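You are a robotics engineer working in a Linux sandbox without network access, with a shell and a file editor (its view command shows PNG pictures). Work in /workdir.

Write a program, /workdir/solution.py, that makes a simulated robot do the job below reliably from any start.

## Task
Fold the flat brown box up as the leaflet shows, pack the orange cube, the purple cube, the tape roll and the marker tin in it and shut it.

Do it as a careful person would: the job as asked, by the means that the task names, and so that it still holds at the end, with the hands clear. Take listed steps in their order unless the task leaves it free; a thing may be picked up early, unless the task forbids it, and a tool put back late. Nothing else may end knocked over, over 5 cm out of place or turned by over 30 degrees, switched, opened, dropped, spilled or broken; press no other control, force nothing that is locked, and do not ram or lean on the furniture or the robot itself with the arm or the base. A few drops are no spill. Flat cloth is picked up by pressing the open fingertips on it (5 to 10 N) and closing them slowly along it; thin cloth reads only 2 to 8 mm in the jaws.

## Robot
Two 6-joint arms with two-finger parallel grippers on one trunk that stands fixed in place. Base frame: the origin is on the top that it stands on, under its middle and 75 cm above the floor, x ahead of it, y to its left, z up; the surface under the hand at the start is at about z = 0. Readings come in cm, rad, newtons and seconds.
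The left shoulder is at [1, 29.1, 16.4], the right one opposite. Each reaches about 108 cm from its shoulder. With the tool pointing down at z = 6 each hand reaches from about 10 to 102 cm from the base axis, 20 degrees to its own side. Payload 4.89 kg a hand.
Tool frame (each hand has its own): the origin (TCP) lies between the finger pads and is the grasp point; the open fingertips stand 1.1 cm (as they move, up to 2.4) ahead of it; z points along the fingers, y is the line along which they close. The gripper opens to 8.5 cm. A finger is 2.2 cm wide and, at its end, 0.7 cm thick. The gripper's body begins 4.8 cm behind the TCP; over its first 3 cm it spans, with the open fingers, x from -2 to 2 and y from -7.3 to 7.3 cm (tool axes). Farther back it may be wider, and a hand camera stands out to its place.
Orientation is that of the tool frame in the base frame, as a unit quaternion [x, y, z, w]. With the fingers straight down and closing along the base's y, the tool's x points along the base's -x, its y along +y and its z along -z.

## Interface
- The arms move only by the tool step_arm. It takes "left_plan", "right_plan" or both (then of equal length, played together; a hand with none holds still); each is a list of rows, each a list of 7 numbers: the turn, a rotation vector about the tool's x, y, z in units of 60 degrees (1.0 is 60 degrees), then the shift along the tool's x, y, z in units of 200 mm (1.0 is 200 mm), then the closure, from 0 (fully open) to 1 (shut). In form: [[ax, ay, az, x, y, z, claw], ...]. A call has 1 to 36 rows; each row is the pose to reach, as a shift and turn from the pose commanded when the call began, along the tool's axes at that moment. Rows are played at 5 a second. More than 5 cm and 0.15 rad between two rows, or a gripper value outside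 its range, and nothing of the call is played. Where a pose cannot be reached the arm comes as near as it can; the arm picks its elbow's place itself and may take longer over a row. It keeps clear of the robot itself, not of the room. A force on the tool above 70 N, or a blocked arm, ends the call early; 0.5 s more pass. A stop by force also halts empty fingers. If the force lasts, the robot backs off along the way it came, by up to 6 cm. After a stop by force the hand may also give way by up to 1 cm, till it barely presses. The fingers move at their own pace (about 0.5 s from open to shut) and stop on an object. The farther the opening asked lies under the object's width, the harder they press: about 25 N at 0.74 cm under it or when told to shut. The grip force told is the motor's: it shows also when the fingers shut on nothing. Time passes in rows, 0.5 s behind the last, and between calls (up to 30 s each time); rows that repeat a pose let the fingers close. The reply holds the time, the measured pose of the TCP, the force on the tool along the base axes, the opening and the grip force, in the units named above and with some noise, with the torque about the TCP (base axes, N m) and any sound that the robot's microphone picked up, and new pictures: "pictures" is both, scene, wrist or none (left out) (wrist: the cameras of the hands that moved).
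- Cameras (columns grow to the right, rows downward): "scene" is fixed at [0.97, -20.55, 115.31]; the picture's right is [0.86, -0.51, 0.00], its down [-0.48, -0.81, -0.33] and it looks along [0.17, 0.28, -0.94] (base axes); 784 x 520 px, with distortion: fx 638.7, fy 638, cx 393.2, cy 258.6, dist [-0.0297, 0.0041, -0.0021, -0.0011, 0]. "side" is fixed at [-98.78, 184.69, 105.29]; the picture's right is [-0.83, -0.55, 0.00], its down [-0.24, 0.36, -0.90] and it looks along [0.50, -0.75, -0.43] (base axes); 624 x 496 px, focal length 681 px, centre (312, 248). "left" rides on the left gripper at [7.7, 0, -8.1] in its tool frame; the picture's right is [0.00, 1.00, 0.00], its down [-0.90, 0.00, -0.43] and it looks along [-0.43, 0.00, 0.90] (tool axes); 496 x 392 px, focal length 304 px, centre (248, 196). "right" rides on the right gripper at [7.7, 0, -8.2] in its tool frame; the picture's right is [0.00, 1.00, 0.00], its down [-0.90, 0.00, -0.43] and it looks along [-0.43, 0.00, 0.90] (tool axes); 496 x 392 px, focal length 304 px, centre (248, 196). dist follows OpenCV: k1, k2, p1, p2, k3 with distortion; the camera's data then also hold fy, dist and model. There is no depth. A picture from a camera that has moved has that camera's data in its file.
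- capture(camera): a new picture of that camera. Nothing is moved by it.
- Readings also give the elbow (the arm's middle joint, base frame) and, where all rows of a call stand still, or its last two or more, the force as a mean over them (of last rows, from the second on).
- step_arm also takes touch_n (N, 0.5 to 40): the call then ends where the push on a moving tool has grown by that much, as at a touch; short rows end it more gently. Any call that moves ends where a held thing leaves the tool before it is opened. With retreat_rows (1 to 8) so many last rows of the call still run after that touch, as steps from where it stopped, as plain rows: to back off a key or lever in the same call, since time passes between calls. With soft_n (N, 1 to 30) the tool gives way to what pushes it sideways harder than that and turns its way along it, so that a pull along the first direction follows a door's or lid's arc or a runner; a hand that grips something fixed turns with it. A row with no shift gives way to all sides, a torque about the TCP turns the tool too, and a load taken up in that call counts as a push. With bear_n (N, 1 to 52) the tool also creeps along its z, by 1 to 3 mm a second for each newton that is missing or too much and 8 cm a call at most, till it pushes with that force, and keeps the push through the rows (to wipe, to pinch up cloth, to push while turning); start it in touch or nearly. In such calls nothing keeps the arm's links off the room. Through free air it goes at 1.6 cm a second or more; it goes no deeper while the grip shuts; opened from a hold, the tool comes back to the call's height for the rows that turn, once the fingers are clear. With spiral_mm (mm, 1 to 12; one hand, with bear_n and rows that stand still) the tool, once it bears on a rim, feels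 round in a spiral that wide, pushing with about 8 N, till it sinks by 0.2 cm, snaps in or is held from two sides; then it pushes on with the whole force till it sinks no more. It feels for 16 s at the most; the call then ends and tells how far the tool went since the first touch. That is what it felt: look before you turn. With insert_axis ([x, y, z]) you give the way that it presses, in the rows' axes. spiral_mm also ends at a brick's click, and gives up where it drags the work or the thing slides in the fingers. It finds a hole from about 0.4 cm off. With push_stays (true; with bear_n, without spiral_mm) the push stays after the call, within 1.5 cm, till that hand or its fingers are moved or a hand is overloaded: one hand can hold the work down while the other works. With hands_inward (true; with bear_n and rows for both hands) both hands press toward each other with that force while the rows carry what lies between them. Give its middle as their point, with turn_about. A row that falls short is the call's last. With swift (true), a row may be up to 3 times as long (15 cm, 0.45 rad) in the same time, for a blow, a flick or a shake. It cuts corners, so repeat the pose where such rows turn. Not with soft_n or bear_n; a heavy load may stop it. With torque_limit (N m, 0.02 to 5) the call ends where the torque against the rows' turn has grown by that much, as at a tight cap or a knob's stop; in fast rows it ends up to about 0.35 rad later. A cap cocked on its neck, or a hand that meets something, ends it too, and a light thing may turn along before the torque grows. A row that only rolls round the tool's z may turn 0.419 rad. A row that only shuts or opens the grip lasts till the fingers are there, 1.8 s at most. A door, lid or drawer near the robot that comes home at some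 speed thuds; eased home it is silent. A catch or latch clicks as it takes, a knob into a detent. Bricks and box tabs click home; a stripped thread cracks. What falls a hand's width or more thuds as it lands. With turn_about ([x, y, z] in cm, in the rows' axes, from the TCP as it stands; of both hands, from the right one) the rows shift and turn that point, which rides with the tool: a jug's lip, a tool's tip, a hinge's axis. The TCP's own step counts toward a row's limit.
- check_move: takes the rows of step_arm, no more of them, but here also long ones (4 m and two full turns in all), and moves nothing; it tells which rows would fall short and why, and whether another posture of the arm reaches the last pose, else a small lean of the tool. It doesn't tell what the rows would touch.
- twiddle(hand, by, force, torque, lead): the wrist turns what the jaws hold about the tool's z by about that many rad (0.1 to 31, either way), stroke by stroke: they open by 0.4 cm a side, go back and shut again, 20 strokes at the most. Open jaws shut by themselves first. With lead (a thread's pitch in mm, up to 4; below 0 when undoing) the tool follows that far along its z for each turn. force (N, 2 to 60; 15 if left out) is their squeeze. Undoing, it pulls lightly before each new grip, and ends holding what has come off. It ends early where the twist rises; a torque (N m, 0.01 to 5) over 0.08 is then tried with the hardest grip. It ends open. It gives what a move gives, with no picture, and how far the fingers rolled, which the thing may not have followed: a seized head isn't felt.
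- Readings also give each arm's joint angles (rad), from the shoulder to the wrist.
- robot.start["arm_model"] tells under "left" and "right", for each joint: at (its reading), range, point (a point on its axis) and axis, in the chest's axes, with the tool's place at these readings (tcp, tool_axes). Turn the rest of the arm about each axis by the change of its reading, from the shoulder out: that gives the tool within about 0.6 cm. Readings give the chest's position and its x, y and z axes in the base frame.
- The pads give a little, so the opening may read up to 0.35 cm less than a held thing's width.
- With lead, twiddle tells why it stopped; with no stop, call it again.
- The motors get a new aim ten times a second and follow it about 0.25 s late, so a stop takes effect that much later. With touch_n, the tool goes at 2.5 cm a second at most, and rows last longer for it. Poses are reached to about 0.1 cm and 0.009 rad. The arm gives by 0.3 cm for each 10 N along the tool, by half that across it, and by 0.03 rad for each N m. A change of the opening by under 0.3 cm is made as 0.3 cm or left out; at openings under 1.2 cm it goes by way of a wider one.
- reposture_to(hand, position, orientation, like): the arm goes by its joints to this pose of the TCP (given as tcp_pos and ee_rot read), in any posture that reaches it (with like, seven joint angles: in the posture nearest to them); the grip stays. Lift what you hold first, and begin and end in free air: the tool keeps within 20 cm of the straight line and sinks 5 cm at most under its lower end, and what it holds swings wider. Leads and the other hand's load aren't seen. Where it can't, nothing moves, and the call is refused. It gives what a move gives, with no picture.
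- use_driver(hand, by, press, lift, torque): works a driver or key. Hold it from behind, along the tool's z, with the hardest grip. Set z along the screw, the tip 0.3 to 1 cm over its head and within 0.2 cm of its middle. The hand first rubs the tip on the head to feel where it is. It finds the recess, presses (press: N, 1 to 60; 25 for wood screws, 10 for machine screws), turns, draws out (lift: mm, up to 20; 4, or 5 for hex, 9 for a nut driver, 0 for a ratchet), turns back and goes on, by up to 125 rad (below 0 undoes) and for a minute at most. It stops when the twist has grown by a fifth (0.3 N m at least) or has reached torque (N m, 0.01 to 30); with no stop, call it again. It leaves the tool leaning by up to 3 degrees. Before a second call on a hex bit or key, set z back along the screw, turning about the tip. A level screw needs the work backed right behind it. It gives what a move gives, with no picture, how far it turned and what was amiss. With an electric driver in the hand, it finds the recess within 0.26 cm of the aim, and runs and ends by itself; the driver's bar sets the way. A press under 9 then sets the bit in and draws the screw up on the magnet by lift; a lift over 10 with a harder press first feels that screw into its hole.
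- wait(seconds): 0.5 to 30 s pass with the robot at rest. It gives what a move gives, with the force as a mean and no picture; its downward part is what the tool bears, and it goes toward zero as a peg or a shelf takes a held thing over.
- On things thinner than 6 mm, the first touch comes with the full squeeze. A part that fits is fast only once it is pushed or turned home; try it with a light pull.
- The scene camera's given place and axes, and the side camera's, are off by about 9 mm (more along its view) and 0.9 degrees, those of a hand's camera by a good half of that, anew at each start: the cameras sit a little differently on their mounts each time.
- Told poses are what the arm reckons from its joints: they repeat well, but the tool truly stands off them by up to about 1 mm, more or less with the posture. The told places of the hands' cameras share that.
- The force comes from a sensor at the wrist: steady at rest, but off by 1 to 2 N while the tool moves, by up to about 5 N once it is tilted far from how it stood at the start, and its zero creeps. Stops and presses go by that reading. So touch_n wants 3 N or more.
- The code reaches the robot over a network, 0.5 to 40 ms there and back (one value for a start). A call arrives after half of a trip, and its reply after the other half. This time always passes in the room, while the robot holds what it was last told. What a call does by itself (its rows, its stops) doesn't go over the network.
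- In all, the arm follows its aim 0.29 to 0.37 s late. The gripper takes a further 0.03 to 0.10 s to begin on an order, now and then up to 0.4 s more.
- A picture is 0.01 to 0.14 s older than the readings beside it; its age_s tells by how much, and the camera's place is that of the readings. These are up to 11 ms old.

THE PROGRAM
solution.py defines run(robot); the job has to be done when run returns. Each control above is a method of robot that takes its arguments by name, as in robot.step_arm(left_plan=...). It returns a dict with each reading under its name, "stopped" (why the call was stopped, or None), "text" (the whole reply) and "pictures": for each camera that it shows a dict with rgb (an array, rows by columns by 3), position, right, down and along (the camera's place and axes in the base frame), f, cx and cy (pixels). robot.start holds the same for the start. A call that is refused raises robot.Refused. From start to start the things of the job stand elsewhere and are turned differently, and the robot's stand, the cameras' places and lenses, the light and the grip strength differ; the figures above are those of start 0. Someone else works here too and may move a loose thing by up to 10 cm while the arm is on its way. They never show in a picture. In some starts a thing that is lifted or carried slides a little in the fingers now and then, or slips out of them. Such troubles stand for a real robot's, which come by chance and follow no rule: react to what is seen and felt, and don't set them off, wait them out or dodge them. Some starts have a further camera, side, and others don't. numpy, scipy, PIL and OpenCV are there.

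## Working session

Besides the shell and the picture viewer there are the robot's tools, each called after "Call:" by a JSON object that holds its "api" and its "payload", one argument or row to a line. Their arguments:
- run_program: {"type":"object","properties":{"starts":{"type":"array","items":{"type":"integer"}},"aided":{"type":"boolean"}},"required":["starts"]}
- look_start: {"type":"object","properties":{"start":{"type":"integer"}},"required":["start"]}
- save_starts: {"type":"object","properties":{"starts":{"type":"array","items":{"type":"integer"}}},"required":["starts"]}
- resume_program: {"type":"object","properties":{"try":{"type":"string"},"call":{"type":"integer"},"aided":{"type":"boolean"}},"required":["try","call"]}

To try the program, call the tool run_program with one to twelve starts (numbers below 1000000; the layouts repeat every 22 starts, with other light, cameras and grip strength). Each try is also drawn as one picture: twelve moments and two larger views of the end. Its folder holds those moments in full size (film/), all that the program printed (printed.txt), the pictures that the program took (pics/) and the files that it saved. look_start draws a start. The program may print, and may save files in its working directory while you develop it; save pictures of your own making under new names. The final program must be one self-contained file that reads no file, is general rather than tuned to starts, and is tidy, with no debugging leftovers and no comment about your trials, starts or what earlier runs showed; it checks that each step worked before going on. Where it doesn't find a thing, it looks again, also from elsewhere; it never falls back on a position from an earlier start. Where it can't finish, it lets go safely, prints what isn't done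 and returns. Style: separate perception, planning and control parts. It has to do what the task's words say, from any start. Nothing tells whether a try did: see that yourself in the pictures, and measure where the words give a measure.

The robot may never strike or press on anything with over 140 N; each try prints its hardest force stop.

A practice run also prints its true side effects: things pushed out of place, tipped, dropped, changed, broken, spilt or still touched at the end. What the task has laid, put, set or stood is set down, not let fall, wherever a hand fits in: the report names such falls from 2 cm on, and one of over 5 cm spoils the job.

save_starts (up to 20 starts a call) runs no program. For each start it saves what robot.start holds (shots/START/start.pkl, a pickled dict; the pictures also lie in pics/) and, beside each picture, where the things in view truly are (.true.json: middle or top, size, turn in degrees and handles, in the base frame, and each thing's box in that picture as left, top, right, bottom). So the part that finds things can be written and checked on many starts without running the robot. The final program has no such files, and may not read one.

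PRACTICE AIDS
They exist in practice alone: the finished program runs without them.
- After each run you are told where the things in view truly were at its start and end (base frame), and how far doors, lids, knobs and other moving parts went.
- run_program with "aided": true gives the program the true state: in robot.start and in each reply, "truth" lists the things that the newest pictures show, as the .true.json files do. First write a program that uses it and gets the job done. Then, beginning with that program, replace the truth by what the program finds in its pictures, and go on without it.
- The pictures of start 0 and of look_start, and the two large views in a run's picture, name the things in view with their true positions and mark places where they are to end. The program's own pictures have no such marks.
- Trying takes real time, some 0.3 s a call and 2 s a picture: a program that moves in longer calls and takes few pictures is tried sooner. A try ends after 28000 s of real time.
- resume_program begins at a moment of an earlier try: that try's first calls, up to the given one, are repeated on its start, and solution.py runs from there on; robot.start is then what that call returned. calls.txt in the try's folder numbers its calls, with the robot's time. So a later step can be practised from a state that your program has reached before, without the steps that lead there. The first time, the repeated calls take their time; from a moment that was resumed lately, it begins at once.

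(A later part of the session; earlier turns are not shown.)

```bash
cd /workdir; cat src/30_motion.py src/50_control.py
```

```text
# ======================================================================================
# Planning: free space
# ======================================================================================
@dataclass
class Scene:
    """What is known of the things on the table."""
    box: np.ndarray = None
    angles: dict = field(default_factory=lambda: dict.fromkeys(PANELS, 0.0))
    leaflet: np.ndarray = None
    tray: np.ndarray = None
    clutter: tuple = ()
    goods: dict = field(default_factory=dict)  # poses of those outside the box
    packed: dict = field(default_factory=dict)  # poses of those inside, in the box's frame

    def furniture_distance(self, points):
        """Distance to all things but the box."""
        distance = np.minimum(blocks_distance(points, self.clutter), goods_distance(points, self.goods))
        if self.tray is not None:
            distance = np.minimum(distance, tray_distance(points, self.tray))
        return distance if self.leaflet is None else np.minimum(distance, leaflet_distance(points, self.leaflet))

    def box_distance(self, points):
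        """Distance to the raised panels of the box."""
        blocks = raised_blocks(self.angles).values() if self.box is not None else ()
        return blocks_distance(points, [(self.box @ T, half) for T, half in blocks])


def own_clearance(hand, q, balls):
    """How far an arm is from its joints' ends (1 cm for 0.015 rad), from itself, the other's foot and the post."""
    far, fore = GRIPPER | (PARTS == "wrist"), PARTS == "fore"
    room = np.minimum.reduce([
        np.minimum(q - JOINT_LOW, JOINT_HIGH - q).min(-1) / 0.015,
        ball_gaps(balls[..., far, :], RADII[far], balls[..., HEAVY, :], GUARD[HEAVY] + 0.8),
        ball_gaps(balls[..., GRIPPER, :], RADII[GRIPPER], balls[..., fore, :], RADII[fore] + 0.5),
        ball_gaps(balls[..., 6:, :], GUARD[6:], FEET[other(hand)], GUARD[:3]),
        (rod_distance(balls[..., 6:, :], POST) - RADII[6:]).min(-1) - 0.5])
    return np.nan_to_num(room, nan=-99.0)


def clearance(scene, hand, q, claw, neighbour=None):
    """The least room around an arm at joint angles q. `neighbour` holds the other arm's balls."""
    balls = balls_of(hand, q, claw)
    moving = balls[..., 3:, :]
    solid = np.minimum.reduce([scene.box_distance(moving), scene.furniture_distance(moving), moving[..., 2] - CARD])
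    room = np.minimum(own_clearance(hand, q, balls), (solid - RADII[3:]).min(-1))
    if neighbour is not None:
        room = np.minimum(room, ball_gaps(balls, GUARD, neighbour, GUARD))
    return np.nan_to_num(room, nan=-99.0)


def joint_line(a, b, step=0.04):
    return np.linspace(a, b, int(np.abs(b - a).max() / step) + 2)


def find_route(room_at, start, goal, tries=400):
    """Joint-space corners of a free way from start to goal (two trees that grow toward each other).
    The way keeps 2.5 cm of room, less only near ends that have less. Returns None if there is none."""
    rng = np.random.default_rng(0)
    ends = np.array([start, goal])
    end_room = np.minimum(room_at(ends) - 0.25, 2.5)

    def free_part(a, b):
        line = joint_line(a, b)
        from_ends = np.linalg.norm(line[:, None] - ends, axis=-1)
        needed = np.minimum((end_room + 2.5 * from_ends).min(1), 2.5)
        blocked = np.flatnonzero(room_at(line) < needed)
        return (line, True) if len(blocked) == 0 else (line[:blocked[0]], False)

    if free_part(start, goal)[1]:
        return [start, goal]
    trees = [[[start]], [[goal]]]
    for k in range(tries):
        target = blend_joints(start, goal, rng.uniform()) + rng.normal(0, 0.25 + 0.5 * k / tries, 6) * [1, 1, 1, 1, 0.6, 2]
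        joined = []
        for tree in trees:
            branch = min(tree, key=lambda way: np.linalg.norm(way[-1] - target))
            line, whole = free_part(branch[-1], target)
            if len(line) > 2:
                tree.append(branch + [line[-1] if whole else line[-2]])
                target = tree[-1][-1]
            joined.append(tree[-1] if len(line) > 2 and (whole or not joined) else None)
        if all(way is not None for way in joined):
            way = joined[0] + joined[1][-2::-1]
            way = way if way[0] is start else way[::-1]
            for _ in range(30):
                dense = np.concatenate([joint_line(a, b, 0.15)[:-1] for a, b in zip(way, way[1:])] + [[goal]])
                i, j = np.sort(rng.integers(len(dense), size=2))
                if j > i + 1 and free_part(dense[i], dense[j])[1]:
                    way = [*dense[:i + 1], *dense[j:]]
            return way
        trees.reverse()
    return None


def blend_joints(a, b, share):
    return a + share * (b - a)


# ======================================================================================
# Control
# ======================================================================================
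class Arms:
    """Moves the hands by poses in the base frame and keeps track of what they were told."""
    MAX_ROWS = 36

    def __init__(self, robot):
        self.robot, self.reply = robot, robot.start
        self.aim = {hand: self.pose(hand) for hand in HANDS}
        self.claw = {hand: round(claw_for(self.width(hand)), 1) for hand in HANDS}
        self.pressing = {hand: 0.0 for hand in HANDS}
        self.carrying = {hand: False for hand in HANDS}

    def pose(self, hand):
        return pose(self.reply[hand + "_tcp_pos"], Rotation.from_quat(self.reply[hand + "_ee_rot"]).as_matrix())

    def joints(self, hand):
        return np.delete(self.reply[hand + "_joint angles"], 2)

    def force(self, hand):
        return np.array(self.reply[hand + "_contact_force"])

    def width(self, hand):
        return self.reply[hand + "_grip_width"]

    def tip(self, hand):
        return apply(self.pose(hand), [0, 0, tip_ahead(self.claw[hand])])

    def balls(self, hand):
        return balls_of(hand, self.joints(hand), claw_for(self.width(hand)))

    def squeeze(self, hand):
        return self.reply[hand + "_gripper_force"]

    def encode(self, hand, rows):
        moves = np.linalg.inv(self.aim[hand]) @ np.array([T for T, _ in rows])
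        turns = Rotation.from_matrix(moves[:, :3, :3]).as_rotvec() / (np.pi / 3)
        return np.column_stack([turns, moves[:, :3, 3] / 20, [claw for _, claw in rows]]).tolist()

    def play(self, hand, rows, partner=(), **options):
        """Plays rows of (pose, claw), with as many `partner` rows for the other hand if they are given.
        Returns whether a touch that was asked for ended them."""
        hitches = 0
        while rows:
            turned = [gap(self.aim[hand], T)[1] > 2.8 for T, _ in rows[:self.MAX_ROWS]] + [True]
            part = rows[:turned.index(True)]
            plans = {hand + "_plan": self.encode(hand, part)}
            if partner:
                plans[other(hand) + "_plan"] = self.encode(other(hand), partner[-len(rows):][:len(part)])
            self.reply = self.robot.step_arm(**plans, **options)
            stopped = self.reply["stopped"] or "out of reach" * ("out of reach" in self.reply["text"])
            if stopped and "as much as was asked" not in stopped: print("STOP", stopped, self.joints("left"), self.joints("right"))
            row = re.search(r"row (\d+)", stopped)
            done = min(int(row[1]), len(part)) if row else len(part)
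            self.aim[hand], self.claw[hand] = part[done - 1]
            if partner:
                self.aim[other(hand)] = partner[done - 1 - len(rows)][0]
            self.pressing[hand], rows = options.get("bear_n", 0.0), rows[done:]
            if not stopped:
                continue
            self.aim[hand], hitches = self.pose(hand), hitches + 1
            if "as much as was asked" in stopped or ("touch_n" in options and "passed its limit" in stopped):
                return True
            if stopped == "out of reach":
                raise FellShort(f"the {hand} hand did not reach its pose")
            if "left the tool" not in stopped or self.carrying[hand] or hitches > 8:
                raise Failed(f"the {hand} hand's move ended early ({stopped})")
            rows, partner = self.bridge(self.aim[hand], self.claw[hand], *part[done - 1], 2.0) + rows, ()
        return False

    @staticmethod
    def bridge(start, start_claw, goal, claw, step):
        """The rows of a straight line, at most `step` cm each."""
        distance, angle = gap(start, goal)
        count = int(max(distance / step, angle / min(0.13, 0.06 * step + 0.02))) + 1
        return [(blend(start, goal, k / count), float(start_claw + (claw - start_claw) * k / count))
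                for k in range(1, count + 1)]

    def follow(self, hand, poses, claw=None, step=4.0, settle=0, **options):
        """Goes through poses in straight lines and stands for `settle` rows."""
        rows = [(self.aim[hand], self.claw[hand])]
        for target in zip(poses, np.broadcast_to(self.claw[hand] if claw is None else claw, len(poses))):
            rows += self.bridge(*rows[-1], *target, step)
        return self.play(hand, rows[1:] + rows[-1:] * settle, **options)

    def shift(self, hand, by, **options):
        return self.follow(hand, [shifted(self.aim[hand], by)], **options)

    def feel(self, hand, by, force=4.0, step=0.12):
        """Moves slowly until the hand touches something; returns whether it did."""
        return self.shift(hand, by, step=step, touch_n=force)

    def grip(self, hand, claw):
        self.play(hand, [(self.aim[hand], claw)] * 3)

    def wait(self, seconds):
        self.reply = self.robot.wait(seconds=seconds)

    def press(self, hand, force):
        """Bears straight down on what is under the fingertips and keeps doing so while the other hand works.
        As the arm gives it also pushes sideways, so it then yields to that side."""
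        options = dict(bear_n=force, push_stays=True, insert_axis=(-Z @ self.aim[hand][:3, :3]).tolist())
        self.play(hand, [(self.aim[hand], self.claw[hand])] * 10, **options)
        f0=self.force(hand); p0=self.pose(hand)[:3,3]
        self.play(hand, [(shifted(self.aim[hand], 0.02 * self.force(hand) * [1, 1, 0]), self.claw[hand])] * 4, **options)
        print('   press',f0,self.force(hand),self.pose(hand)[:3,3]-p0)
        self.aim[hand] = self.pose(hand)

    def withdraw(self, hand, by):
        """Moves off from a contact, then takes the measured pose as the aim."""
        sunk = -0.035 * self.pressing[hand] * Z
        self.aim[hand] = shifted(self.aim[hand], sunk)
        with suppress(FellShort):
            self.shift(hand, np.asarray(by) - sunk, step=2.0)
        self.aim[hand] = self.pose(hand)

    def travel(self, scene, hand, goal, claw):
        """Takes a hand through free space to a pose, or to joint angles. Returns False if no way is free."""
        start, neighbour = self.joints(hand), self.balls(other(hand))
        end = goal if goal.ndim == 1 else joints_for(hand, goal)
        claws = {claw_for(self.width(hand))} if self.carrying[hand] else {self.claw[hand], claw}
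        room_at = lambda q: np.min([clearance(scene, hand, q, c, neighbour) for c in claws], axis=0)
        way = find_route(room_at, start, end) if room_at(end) > 0 else None
        if way is None:
            return False
        dense = tcp_for(hand, np.concatenate([joint_line(a, b, 0.008) for a, b in zip(way, way[1:])]))
        self.aim[hand] = last = self.pose(hand)
        rows = []
        for k, T in enumerate(dense):
            distance, angle = gap(last, T)
            if distance > 3.0 or angle > 0.11 or k == len(dense) - 1:
                rows.append((T, claw))
                last = T
        try:
            self.play(hand, rows + rows[-1:])
        except FellShort:
            return False
        self.aim[hand] = self.pose(hand)
        return True
```

```bash
cd /workdir; sed -n 1,270p src/40_strokes.py
```

```text
# ======================================================================================
# Planning: the strokes that fold the box, in the box's frame
# ======================================================================================
# A role is one hand's share in a stroke: alternative rows of key poses, each with its room toward
# the box and its cost. A helper's `beside` names the worker's key poses that it has to keep clear of.
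# A role that `presses` needs the table under its last pose.
Role = namedtuple("Role", "poses claw rooms costs beside presses", defaults=[False])
Variant = namedtuple("Variant", "offset work helps hands", defaults=[HANDS])
Stroke = namedtuple("Stroke", "name variants points tall")
Flap = namedtuple("Flap", "crease outward length offsets pins")  # pins: along the crease and behind it

SIGN = {"right": 1.0, "left": -1.0}
FLAPS = {"right side": Flap(9.4 * X, X, 5.0, (0, -5, 5), [(0, 16), (-5, 16), (5, 16)]),
         "left side": Flap(-9.4 * X, -X, 5.0, (0, -5, 5), [(0, 16), (-5, 16), (5, 16)]),
         "inner": Flap(-15.2 * Y, -Y, 5.15, (0,), [(0, 18.5), (0, 22)]),
         "flap": Flap(33.7 * Y, Y, 4.0, (0, -5, 5), [(0, 15), (-6, 15), (6, 15), (-6, 11), (6, 11)])}
PEAKS = {"side": 152, "ear": 145, "inner": 115, "flap": 112, "wing": 155}  # card springs back by about 0.4
BACK_HELD = 64
LID_PANELS = ("lid", "flap", "right wing", "left wing")
WALL_CLAW = claw_for(3.4)
FINGER = 0.63  # from the tool's axis to the outer face of the shut fingers
RIM_Y, RIM_Z = -9.55, 5.3
FLOOR_PINS = [(0, -3, CARD), (0, -5.5, CARD), (-5, -4, CARD), (5, -4, CARD)]
SLOTS = np.array([(x, y, CARD) for y in (-3.6, 3.8) for x in (-3.8, 3.8)])
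RIDING_WIDTH, LID_OVER = 6.4, 120
LID_GRIP = 14.8  # how far from its crease the fingertips hold the lid


def orientations(facings, leans=(), towards=(), cost=1.0):
    """Orientations with their costs."""
    tilts = [(0, 0)] + list(product(leans, towards))
    return [(upright(facing, lean, toward), cost * lean / 20) for lean, toward in tilts for facing in facings]


PIN_TURNS = orientations(range(0, 360, 45), (12, 24), range(0, 360, 45), 0.5)


def make_role(rows, claw=1.0, beside=None, shapes=(), touching=()):
    """A role from pairs of key poses and cost. Those that would hit the box in one of `shapes` are left out."""
    poses, costs = np.array([poses for poses, _ in rows]), np.array([cost for _, cost in rows])
    blocks = [block for angles in shapes for name, block in raised_blocks(angles).items() if name not in touching]
    rooms = (blocks_distance(gripper_balls(poses, claw), blocks) - RADII[GRIPPER]).min((-1, -2)) + 1.2
    return Role(poses[rooms > 0], claw, rooms[rooms > 0], costs[rooms > 0], beside)


def tips_at(points, R, claw=1.0):
    return [at_tip(point, R, claw) for point in points]


def pin_role(points, shapes, beside, touching=(), turns=PIN_TURNS):
    """Pressing on the box with the shut fingers."""
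    rows = [(tips_at([np.add(p, 7 * Z), p], R), cost) for p in points for R, cost in turns]
    return make_role(rows, 1.0, beside, shapes, touching)._replace(presses=True)


def tall_blocks(shapes):
    return [(T, half) for angles in shapes for T, half in raised_blocks(angles).values() if T[2, 3] > 7.0]


def make_stroke(name, variants, shapes, sway=(np.eye(4),)):
    """`shapes` are the crease angles that the box goes through, `sway` the ways it may shift meanwhile."""
    points = np.concatenate([apply(T, box_points(angles)) for angles in shapes for T in sway])
    return Stroke(name, variants, points, tall_blocks(shapes))


def flap_point(flap, offset, out, z):
    """The place `out` beyond a flap's crease and `offset` along it."""
    return flap.crease + np.cross(Z, flap.outward) * offset + flap.outward * out + Z * z


def pressing_point(flap, offset, deg):
    """Where the shut fingertips hold a flap folded by this angle."""
    reach, (cos, sin, _) = flap.length - 1.0, heading(deg)
    return flap_point(flap, offset, reach * cos + CARD / 2 * sin + FINGER, reach * sin + CARD / 2 * (1 - cos))


def flap_stroke(name, angles):
    """Lifts a flat flap by its edge and folds it over. The inner wall then draws the front wall up."""
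    flap, peak = FLAPS[name], PEAKS[name.split()[-1]]
    along = np.degrees(np.arctan2(*flap.outward[1::-1])) + np.array([90, -90])
    shapes = [{**angles, name: deg} for deg in (0, 15, 60, 100, peak)]
    shapes += [{**angles, "front": deg} for deg in (15, 45, 90) if name == "inner"]
    variants = []
    for offset in flap.offsets:
        tips = [flap_point(flap, offset, flap.length + 1.5, z) for z in (8, 0)] + [pressing_point(flap, offset, peak)]
        tips += [flap_point(flap, offset, 3.0, flap.length + 4.0)] + [(0, -11, 13), (0, -9.9, 8)] * (name == "inner")
        work = make_role([(tips_at(tips, R), cost + abs(offset) / 20) for R, cost in orientations(along, (10,), along, 2)])
        pins = [flap_point(flap, at, -back, CARD) for at, back in flap.pins if at == offset or name == "flap"]
        variants.append(Variant(offset, work, [pin_role(pins, shapes, range(len(tips)))]))
    return make_stroke(name, variants, shapes)


def ear_signs(name):
    return SIGN[name.split()[0]], 1.0 if "back" in name else -1.0


def sweep_angles(normal, R, radius, start, peak, count):
    """The angles (rad) that shut fingers go through round an upright crease to push its flap to `peak`."""
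    half = 1.1 * abs(normal @ R[:, 0]) + FINGER * abs(normal @ R[:, 1]) + CARD / 2
    return np.radians(np.linspace(start, peak - np.degrees(np.arcsin(half / radius)), count))


def ear_path(name, angles, R, count):
    """The fingertips' way round an ear's crease, from outside the side wall."""
    (sx, sy), radius, peak = ear_signs(name), 4.6, PEAKS["ear"]
    crease_x = 9.4 + 3.0 * heading(angles[PANELS[name].parent])[0]
    sweep = sweep_angles(heading(peak) * [sx, sy, 0], R, radius, -35, peak, count)
    return np.column_stack([sx * (crease_x - radius * np.sin(sweep)), sy * (9.55 + radius * np.cos(sweep)),
                            np.full(count, 2.0)])


def ear_stroke(name, angles):
    sx, sy = ear_signs(name)
    shapes = [{**angles, name: deg} for deg in (0, 45, 90)]
    rows = []
    for R, cost in orientations(range(0, 360, 45), (8,), (90 * sy, 90 - 90 * sx), 3):
        tips = ear_path(name, angles, R, 3)
        rows.append((tips_at([tips[0] + 7 * Z, *tips, tips[1] + 6 * Z], R), cost))
    pins = [(x * sx, y * sy, CARD) for x, y in [(-5, 0), (0, -5), (5, -5), (-5, -5)]]
    return make_stroke(name, [Variant(0, make_role(rows), [pin_role(pins, shapes, range(5))])], shapes)


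def roll_stroke(angles):
    """Rolls the inner wall over the ears and pinches it, while the other hand presses its tabs home."""
    shapes = [angles, {**angles, "front": 90, "inner": 30}]
    variants = []
    for x in (5, -5):
        tips = [(x, -19, 12), (x, -17, 7.5), (x, -6.8, 5.8), (x, RIM_Y, 2.0)]
        work = make_role([(tips_at(tips, R), cost) for R, cost in orientations((0, 180), (10,), (0, 180), 2)], 0.6)
        pin = pin_role([(-0.6 * x, 5, CARD), (-x, 3, CARD)], shapes, (0, 2, 3))
        press = pin_role([(-1.2 * x, RIM_Y, RIM_Z)], (), (3,), turns=orientations(range(0, 360, 45), (10,), (0, 180), 2))
        variants.append(Variant(x, work, [pin, press]))
    return make_stroke("roll", variants, shapes)


def behind_lid(deg, depth):
    """A point just behind the lid, `depth` under its far edge, with the lid at this angle."""
    below = np.interp(deg, [75, 90], [0, 1]) * (heading(deg)[0] * Y + (heading(deg)[1] - 1) * Z) + Z
    edge = apply(panel_frame("lid", {"lid": deg}), [0, 33.7, CARD / 2])
    return edge + 0.2 * Y - depth * below


def riding_pose(R, point, lean, width=RIDING_WIDTH):
    """The pose with the inner edge of the rear fingertip at a point and the wrist leaning back."""
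    R, rear = turn(-X, lean) @ R, np.sign(R[1, 1])
    return at_tip(point + 0.35 * rear * R[:, 1], R, claw_for(width), rear)


def riding_way(start, end):
    """The rear fingertip's places, and the leans, that swing the lid from one angle to another."""
    degs, first = np.linspace(start, end, int(abs(end - start)) // 4 + 2), np.interp(start, [0, 8, 30], [0.1, 1.0, 1.8])
    depths = np.interp(degs, [max(start, 40), max(start + 20, 70), 110], [first, 1.2, 0.8])
    return np.array([behind_lid(*both) for both in zip(degs, depths)]), np.interp(degs, [80, 120], [10, 25])


def riding_keys(start, end, R, x):
    """The key poses of a ride from a lid at rest at the angle `start`."""
    points, leans = riding_way(start, end)
    keys = [(points[0] + [0, 3, 8], leans[0]), (points[0] + [0, 3, 0.5], leans[0])]
    keys += [(points[i], leans[i]) for i in (len(points) // 2, -1)]
    return [riding_pose(R, point + x * X, lean) for point, lean in keys]


def swing_stroke(angles):
    """Swings the lid up, so that it stays off the table."""
    shapes = [{**angles, "lid": deg} for deg in (angles["lid"], 10, 45, 90)]
    turns = orientations((0, 180), (10,), (0, 180), 2)
    work = make_role([(riding_keys(angles["lid"], 90, R, 0), cost) for R, cost in turns], claw_for(RIDING_WIDTH))
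    return make_stroke("swing", [Variant(0, work, [pin_role(FLOOR_PINS, shapes, range(4))])], shapes)


def holding_pose(R, x, back):
    """The pose in which a hand that took the upright lid with orientation R holds the back wall at an angle.
    It leans against the lid's crease, which would otherwise give in place of the back wall's."""
    angles = {"back": back, "lid": 90 - back + np.interp(back, [0, 50, 82], [0, 2, 4])}
    tip = apply(panel_frame("lid", angles), [x, 15 + LID_GRIP, CARD])
    return at_tip(tip, turn(-X, np.interp(back, [30, 82], [0, 20])) @ R)


FINGER_CORNERS = np.array([(x, side * y, z) for x in (-1.1, 1.1) for side in (-1, 1)
                           for y, z in ((FINGER, 0), (1.2, -0.7), (1.2, -1.6))])


def wing_point(sign, R, grip, deg):
    """Where the shut fingertips hold a wing at an angle while the upright lid is held at `grip`.
    Their inner corner bears on it far from its crease, where the push twists the lid least."""
    along, normal = heading(-deg) * [sign, 1, 0], heading(90 - deg) * [sign, 1, 0]
    corners = FINGER_CORNERS @ R.T
    bearing = np.exp(-corners @ (normal + np.interp(deg, [30, 90], [0.5, 0]) * along) / 0.2)
    reach = np.interp(deg, [45, 80, 115, 140], [3.3, 2.5, 2.5, 3.0]) - bearing @ (corners @ along) / bearing.sum()
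    return [8.85 * sign, grip[1] + 0.15, grip[2] + 0.3] + reach * along + (CARD / 2 - (corners @ normal).min()) * normal


def lid_stroke(angles, wings):
    """Takes hold of the lid, stands the back wall up by it and holds it while the wings are folded."""
    shapes = [angles] + [{**angles, "back": 0, "lid": deg} for deg in (90, LID_OVER)]
    holding = {**angles, "back": BACK_HELD, "lid": 90 - BACK_HELD, "flap": 172}
    grip = apply(holding_pose(upright(0), 0, BACK_HELD), [0, 0, tip_ahead(1.0)])
    helps = [pin_role(FLOOR_PINS, shapes + [holding], (0, 3, 4, 5))]
    for wing in wings:
        sign = SIGN[wing.split()[0]]
        turns = orientations(range(0, 360, 45), (15, 30, 45), [270 + sign * deg for deg in (0, 40, 80, 110)], 0.4)
        paths = [([wing_point(sign, R, grip, deg) for deg in (-25, 30, 90, PEAKS["wing"])], R, cost) for R, cost in turns]
        helps.append(make_role([(tips_at([tips[0] + 6 * Z, *tips], R), cost) for tips, R, cost in paths],
                               1.0, (6,), [holding], (wing,)))
    variants = []
    for x in (0, -2, 2):
        rows = [(riding_keys(angles["back"] + angles["lid"], LID_OVER, R, x)
                 + [holding_pose(R, x, back) for back in (0, 82, BACK_HELD)], cost + abs(x) / 3)
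                for R, cost in orientations((0, 180), (10, 20), (0, 180), 0.6)]
        variants.append(Variant(x, make_role(rows, 0.5), helps))
    sway = [hinge(grip, Z, deg) for deg in (0, -7, 7)]
    return make_stroke("lid", variants, shapes + [{**holding, "back": 45, "lid": 20}], sway)


def grasp_poses(name, places, facings, lean):
    """Poses above and at a good in these places. The wrist leans about the line on which the fingers close."""
    good, (cos, sin, _) = GOODS[name], heading(abs(lean))
    depth = (good.height / 2 - 0.35 - 1.1 * sin) / cos
    turns = [upright(facing, lean, facing) for facing in facings]
    poses = np.array([at_tip(place + good.height / 2 * Z + depth * R[:, 2], R, claw_for(good.width))
                      for place in places for R in turns])
    return np.stack([shifted(poses, 9 * Z), poses], 1)


def pack_stroke(scene, name):
    """Sets a good down in the box. A variant's offset is the pair of poses in which its hand takes the good up."""
    good, lying, variants = GOODS[name], scene.goods[name], []
    around = replace(scene, box=None, goods={key: T for key, T in scene.goods.items() if key != name})
    slots = [slot for slot in SLOTS if goods_distance(slot, scene.packed) > good.radius + 0.5]
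    for hand, lean in product(HANDS, (0, 12, -12, 22, -22)):
        picks = grasp_poses(name, [lying[:3, 3]], yaw_of(lying) + np.arange(0, 360, good.period), lean)
        rooms = arm_room(around, hand, picks, claw_for(good.width + 2.5))[0].min(1)
        if rooms.max() > 0 and slots:
            rows = [(keys, abs(lean) / 5 / good.height) for keys in grasp_poses(name, slots, range(0, 360, 15), lean)]
            role = make_role(rows, claw_for(good.width + 1.2), None, [scene.angles])
            beside = (goods_distance(gripper_balls(role.poses, role.claw), scene.packed) - RADII[GRIPPER]).min((1, 2))
            role = role._replace(rooms=np.minimum(np.minimum(role.rooms, beside + 0.8), rooms.max() + 0.5))
            variants.append(Variant(picks[rooms.argmax()], role, [], (hand,)))
    return make_stroke(name, variants, [scene.angles])


# The back wall's and the lid's angle, and how far from the lid's crease the fingers push. The back wall has to
# stand before the wings come down over its ears, so for that stretch they push close to the crease.
SHUTTING = [(62, 33, 14), (62, 38, 14), (68, 36, 3.8), (91, 45, 3.8), (91, 65, 5.5), (90, 80, 13), (90, 91, 14)]


def shutting_point(R, x, back, lid, reach):
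    """Where the shut fingertips touch the lid's outside, `reach` from its crease."""
    frame = panel_frame("lid", {"back": back, "lid": lid})
    sides = R[:, :2].T @ -frame[:3, 2]
    corner = R[:, :2] @ (np.tanh(8 * sides) * [1.1, FINGER])
    return apply(frame, [x, 15.0 + reach, 0]) + corner


def shut_stroke(angles):
    shapes = [angles] + [{**angles, "back": back, "lid": lid} for back, lid in ((62, 33), (90, 50), (90, 70), (90, 90))]
    variants = []
    for x in (-2, 2):
        rows = []
        for facing, (lean, toward) in product((90, 270), [(12, 90), (20, 45), (20, 135), (22, 90)]):
            R = upright(facing, lean, toward)
            tips = [(x, 30, 24), (x, 30, 15)] + [shutting_point(R, x, *SHUTTING[i]) for i in (0, 2, 3, 5, 6)]
            rows.append((tips_at(tips, R), (lean - 12) / 20 + 0.5 * (facing == 270)))
        fence = [(tips_at([(x, -13.0, 9), (x, -10.3 - (FINGER_CORNERS @ R[1]).max(), 2.5)], R), cost)
                 for R, cost in orientations(range(0, 360, 45), (15, 28), (225, 270, 315), 0.3)]
        variants.append(Variant(x, make_role(rows), [make_role(fence, 1.0, range(7), shapes)]))
    return make_stroke("shut", variants, shapes)
```

```bash
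cd /workdir; sed -n 270,510p src/40_strokes.py
```

```text
# ======================================================================================
# Planning: which hand does what
# ======================================================================================
Plan = namedtuple("Plan", "score room stroke hand offset work helps")
AMPLE = 3.0  # more room than this is no gain


def arm_room(scene, hand, poses, claw, tall=()):
    """The room around an arm in these poses, and its balls. `tall` are blocks that its links must miss."""
    q = joints_for(hand, poses)
    balls = balls_of(hand, q, claw)
    room = np.minimum.reduce([own_clearance(hand, q, balls),
                              (scene.furniture_distance(balls[..., 3:, :]) - RADII[3:]).min(-1),
                              (blocks_distance(balls[..., ~GRIPPER, :], tall) - RADII[~GRIPPER]).min(-1)])
    return np.nan_to_num(room, nan=-99.0), balls


def role_options(scene, role, hand, tall, bound):
    """The rows of a role that score over `bound` with the box where it lies: numbers, rooms, the arm's balls."""
    poses = scene.box @ role.poses
    q = joints_for(hand, poses)
    with np.errstate(invalid="ignore"):
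        usable = np.abs(np.diff(q, axis=1)).max((1, 2), initial=0.0) < 2.5
    if role.presses:
        usable &= poses[:, -1, 0, 3] > TABLE_REAR
    rows, rooms = np.flatnonzero(usable), np.minimum(role.rooms, AMPLE)[usable]
    for key in np.roll(range(poses.shape[1]), -1):
        if len(rows):
            rooms = np.minimum(rooms, arm_room(scene, hand, poses[rows, key], role.claw, tall)[0])
            good = rooms - role.costs[rows] > bound
            rows, rooms = rows[good], rooms[good]
    order = np.argsort(role.costs[rows] - rooms, kind="stable")
    return rows[order], rooms[order], balls_of(hand, q[rows[order]], role.claw)


def plan_variant(scene, stroke, variant, hand, bound):
    tall, work, best = [(scene.box @ T, half) for T, half in stroke.tall], variant.work, None
    rows, rooms, balls = role_options(scene, work, hand, tall, bound)
    helpers = []
    for role in variant.helps if len(rows) else ():
        helpers.append((role, *role_options(scene, role, other(hand), tall, bound)))
        if not len(helpers[-1][1]):
            return None
    for row, room, keys in list(zip(rows, rooms, balls))[:6]:
        cost, helps, leeway = work.costs[row], [], 0.0
        for role, help_rows, help_rooms, help_balls in helpers:
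            if room - cost <= bound:
                break
            apart = np.min([ball_gaps(help_balls, GUARD, keys[key], GUARD).min(1) for key in role.beside], 0)
            both = np.minimum(apart, help_rooms)
            j = np.argmax(both - role.costs[help_rows] + 0.02 * np.minimum(apart, 8))
            room, leeway = min(room, both[j]), max(leeway, role.costs[help_rows[j]])
            helps.append(role.poses[help_rows[j]])
        if len(helps) == len(helpers) and room - cost - leeway > bound:
            best = Plan(room - cost - leeway, room, stroke, hand, variant.offset, work.poses[row], helps)
            bound = best.score
    return best


def plan_stroke(scene, stroke, bound=-3.0):
    """The best choice of hands and poses for a stroke with the box where it lies; None if none beats `bound`."""
    best = None
    for variant in stroke.variants:
        for hand in variant.hands:
            best = plan_variant(scene, stroke, variant, hand, best.score if best else bound) or best
    return best


# ======================================================================================
# Planning: where the box has to lie, and how it gets there
# ======================================================================================
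class Table:
    """The room around the box at every place of a lattice, and the cheapest ways there from where it lies."""
    XS, YS, YAWS = np.arange(6.0, 47), np.arange(-32.0, 35), np.arange(-100.0, 101, 5)
    CELL, RIM = 0.5, 45.0

    def __init__(self, scene):
        xs, ys = (np.arange(a[0] - self.RIM, a[-1] + self.RIM, self.CELL) for a in (self.XS, self.YS))
        ground = np.stack([*np.meshgrid(xs, ys, indexing="ij"), np.full((len(xs), len(ys)), 0.5)], -1)
        self.scene, self.corner = scene, ground[0, 0, :2]
        tray = [] if scene.tray is None else [(scene.tray, np.array([*TRAY_SIZE / 2, 9]))]
        self.flat_map = np.minimum(scene.furniture_distance(ground), blocks_distance(ground, tray)).astype(np.float32) - 0.5
        self.points = box_points(scene.angles)
        feet = footprints(10.2 if self.points[:, 2].max() > 2 else 8.0)
        self.raised_map = np.minimum(self.flat_map, rod_distance(ground, feet)).astype(np.float32)

    def maps_for(self, points):
        """Pairs of distance map and points. Flat card slides under the robot's feet, raised card does not."""
        raised = points[:, 2] > 2 * CARD
        thinned = lambda part: np.unique((part[:, :2] / self.CELL).round(), axis=0) * self.CELL
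        return (self.flat_map, thinned(points[~raised])), (self.raised_map, thinned(points[raised]))

    def room_at(self, places, points):
        rooms = []
        for distances, part in self.maps_for(points):
            cells = (apply_all(places, np.column_stack([part, 0 * part[:, 0]]))[..., :2] - self.corner) / self.CELL
            rooms.append(ndimage.map_coordinates(distances, np.moveaxis(cells, -1, 0), order=1, mode="nearest")
                         .min(-1, initial=99.0))
        return np.minimum(*rooms)

    def room_all_over(self, points):
        rooms = np.full((len(self.XS), len(self.YS), len(self.YAWS)), 99.0, np.float32)
        for (distances, part), (k, yaw) in product(self.maps_for(points), enumerate(self.YAWS)):
            room = rooms[..., k].copy()
            for i, j in ((part @ turn(Z, yaw)[:2, :2].T + self.RIM) / self.CELL).round().astype(int):
                np.minimum(room, distances[i::2, j::2][:len(self.XS), :len(self.YS)], out=room)
            rooms[..., k] = room
        return rooms

    def place(self, node):
        return planar(self.XS[node[0]], self.YS[node[1]], self.YAWS[node[2]])

    def explore(self):
        """Finds the effort of sliding the box to each place. Narrow passages count many times over."""
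        rooms, box = self.room_all_over(self.points), self.scene.box
        here = tuple(np.abs(axis - value).argmin() for axis, value in
                     zip((self.XS, self.YS, self.YAWS), (*box[:2, 3], yaw_of(box))))
        toll = np.where(rooms >= min(-0.7, rooms[here] - 0.4), 1 + np.maximum(2 - rooms, 0) ** 4, np.inf)
        number, links = np.arange(rooms.size).reshape(rooms.shape), []
        for step in list(product((1, 0, -1), repeat=3))[:13]:
            a, b = (tuple(slice(max(-s * way, 0), n - max(s * way, 0)) for s, n in zip(step, rooms.shape)) for way in (1, -1))
            length = np.linalg.norm(np.multiply(step, (1, 1, 1.3))) * (toll[a] + toll[b]) / 2
            free = np.isfinite(length)
            links.append((length[free], number[a][free], number[b][free]))
        lengths, starts, ends = map(np.concatenate, zip(*links))
        graph = sparse.csr_matrix((lengths, (starts, ends)), (rooms.size,) * 2)
        effort, self.before = dijkstra(graph, False, number[here], return_predecessors=True)
        self.effort = effort.reshape(rooms.shape)

    def best_place(self, stroke, samples=150):
        """The reachable place where a stroke has most room for little effort: its node and the plan there."""
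        rooms, rng = self.room_all_over(stroke.points), np.random.default_rng(0)
        penalty = 0.5 * np.maximum(2.0 - rooms, 0) + 0.01 * self.effort + 0.1 * np.maximum(12 - self.XS, 0)[:, None, None]
        penalty[rooms < 0.3] = np.inf
        nodes = np.argwhere(np.isfinite(penalty))
        nodes = nodes[rng.permutation(len(nodes))[:samples]]
        found, tried = [(-6.0, None, None)], set()

        def consider(node, bound):
            node = tuple(np.clip(node, 0, np.array(rooms.shape) - 1))
            if node not in tried and bound + penalty[node] < AMPLE:
                tried.add(node)
                plan = plan_stroke(replace(self.scene, box=self.place(node)), stroke, bound + penalty[node])
                if plan and plan.score - penalty[node] > found[-1][0]:
                    found.append((plan.score - penalty[node], node, plan))
                    found.sort(key=lambda entry: -entry[0])

        for node in sorted(map(tuple, nodes), key=lambda node: penalty[node]):
            consider(node, found[0][0] - 0.7 * (found[0][0] < 1.0))
        for spread in np.linspace(3.0, 0.7, samples if len(found) > 1 else 0):
            node = found[rng.integers(min(len(found) - 1, int(spread + 0.5)))][1]
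            consider(node + rng.normal(0, spread, 3).round().astype(int), found[0][0] + 0.05)
        return found[0]

    def best_of(self, strokes):
        """The best place for the first of some strokes that has a good one, or else for any."""
        best = (-9.0, None, None)
        for stroke in strokes:
            best = max(best, self.best_place(stroke), key=lambda entry: entry[0])
            if best[0] > 1.0:
                break
        if best[2] is None or best[2].room < 0.2:
            best = max([best, self.best_place(strokes[0], 700)], key=lambda entry: entry[0])
        if best[2] is None or best[2].room < 0:
            raise Failed(f"there is no place with room for the {strokes[0].name}")
        return best

    def way_to(self, node):
        """Places, about 1 cm apart, from where the box lies to a node, straight wherever that is no tighter."""
        numbers = [np.ravel_multi_index(node, self.effort.shape)]
        while self.before[numbers[-1]] >= 0:
            numbers.append(self.before[numbers[-1]])
        stops = [self.scene.box] + [self.place(np.unravel_index(n, self.effort.shape)) for n in numbers[-2::-1] or numbers]
        rooms, way, i = np.minimum(self.room_at(np.array(stops), self.points), 2.0), [stops[0]], 0
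        while i < len(stops) - 1:
            for j in range(len(stops) - 1, i, -1):
                distance, angle = gap(stops[i], stops[j])
                line = np.array([blend(stops[i], stops[j], s) for s in np.linspace(0, 1, int(distance + 15 * angle) + 2)])
                needed = np.interp(np.linspace(i, j, len(line)), range(len(rooms)), rooms) - 0.4
                if j == i + 1 or (self.room_at(line, self.points) >= needed).all():
                    way, i = way + list(line[1:]), j
                    break
        return np.array(way)


def sliding_role(angles):
    """The grips by which the box can be slid: a pinch on a standing wall, or open fingers on the flat blank."""
    walls = [((9.4 * s, y), 90) for side, s in SIGN.items() if angles[side + " side"] > 55 for y in (-4, 0, 4)]
    walls += [((x, RIM_Y), 0) for x in (-4, 0, 4) if angles["rim"] > 70]
    rows = [(tips_at([(*spot, 10), (*spot, 2.8)], R), cost) for spot, along in walls
            for R, cost in orientations((along, along + 180), (12, 24), (along, along + 180))]
    if rows:
        return make_role(rows, WALL_CLAW, None, [angles], [name for name in PANELS if name not in LID_PANELS])
    return make_role([(tips_at([(x, y, 7), (x, y, CARD)], R, 0.0), np.hypot(x, y - 7) / 8) for x in (-4, 0, 4)
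                      for y in (-3, 2, 7, 12, 17) for R, _ in orientations(range(0, 360, 45))], 0.0)


def plan_slide(scene, way):
    """The hand and grip that take the box farthest along a way: the hand, its key poses, and how many places."""
    role, tall, best = sliding_role(scene.angles), tall_blocks([scene.angles]), (-99.0, None, None, 0)
    for hand in HANDS:
        alive, rooms, last = np.arange(len(role.poses)), np.minimum(role.rooms, AMPLE), None
        for count, place in enumerate(way, 1):
            poses = place @ role.poses[alive]
            room = arm_room(scene, hand, poses, role.claw, [(place @ T, half) for T, half in tall])[0].min(1)
            roll = joints_for(hand, poses[:, 1])[:, 5]
            good = (room > 0.5) & (np.abs(roll - (roll if last is None else last)) < 1)
            alive, rooms, last = alive[good], np.minimum(rooms, room)[good], roll[good]
            if not len(alive):
                break
            scores = 0.25 * count + 2.0 * (count == len(way)) + rooms - role.costs[alive]
            if count > 1 and scores.max() > best[0]:
                best = (scores.max(), hand, role.poses[alive[scores.argmax()]], count)
    return best[1:] + (role.claw,)


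# ======================================================================================
# Planning: where to look from
# ======================================================================================
CAMERA = np.array([7.7, 0, -8.1])
SIGHT = unit([-0.26, 0, 0.97])  # the middle of what the fingers leave free of the picture


def plan_views(scene, hand, q, claw, neighbour, points, distances):
    """Poses from which a hand's camera sees the points, best first, each with its merit."""
    turns = np.array([upright(facing, lean, facing + toward) for facing in range(0, 360, 30)
                      for lean, toward in ((0, 0), (15, 0), (18, 90), (18, 180), (18, 270))])
    middle = (points.min(0) + points.max(0)) / 2
    poses = np.array([pose(middle - R @ (CAMERA + distance * SIGHT), R) for R in turns for distance in distances])
    goals = joints_for(hand, poses)
    free = clearance(scene, hand, goals, claw, neighbour) > 2.0
    poses, goals = poses[free], goals[free]
    eyes = poses[:, :3, 3] + poses[:, :3, :3] @ CAMERA
    rays = (points - eyes[:, None]) @ poses[:, :3, :3] @ turn(Y, -25.5)
    seen = (np.abs(rays[..., 0]) < 0.6 * rays[..., 2]) & (np.abs(rays[..., 1]) < 0.77 * rays[..., 2])
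    seen &= ~hidden_by(eyes, points, balls_of(hand, goals, claw), RADII) & ~hidden_by(eyes, points, neighbour, RADII)
    merit = seen.mean(1) - 0.05 * np.linalg.norm(goals - q, axis=1) - 0.004 * np.linalg.norm(eyes - middle, axis=1)
    return [(merit[i], hand, poses[i]) for i in np.argsort(-merit)]
```

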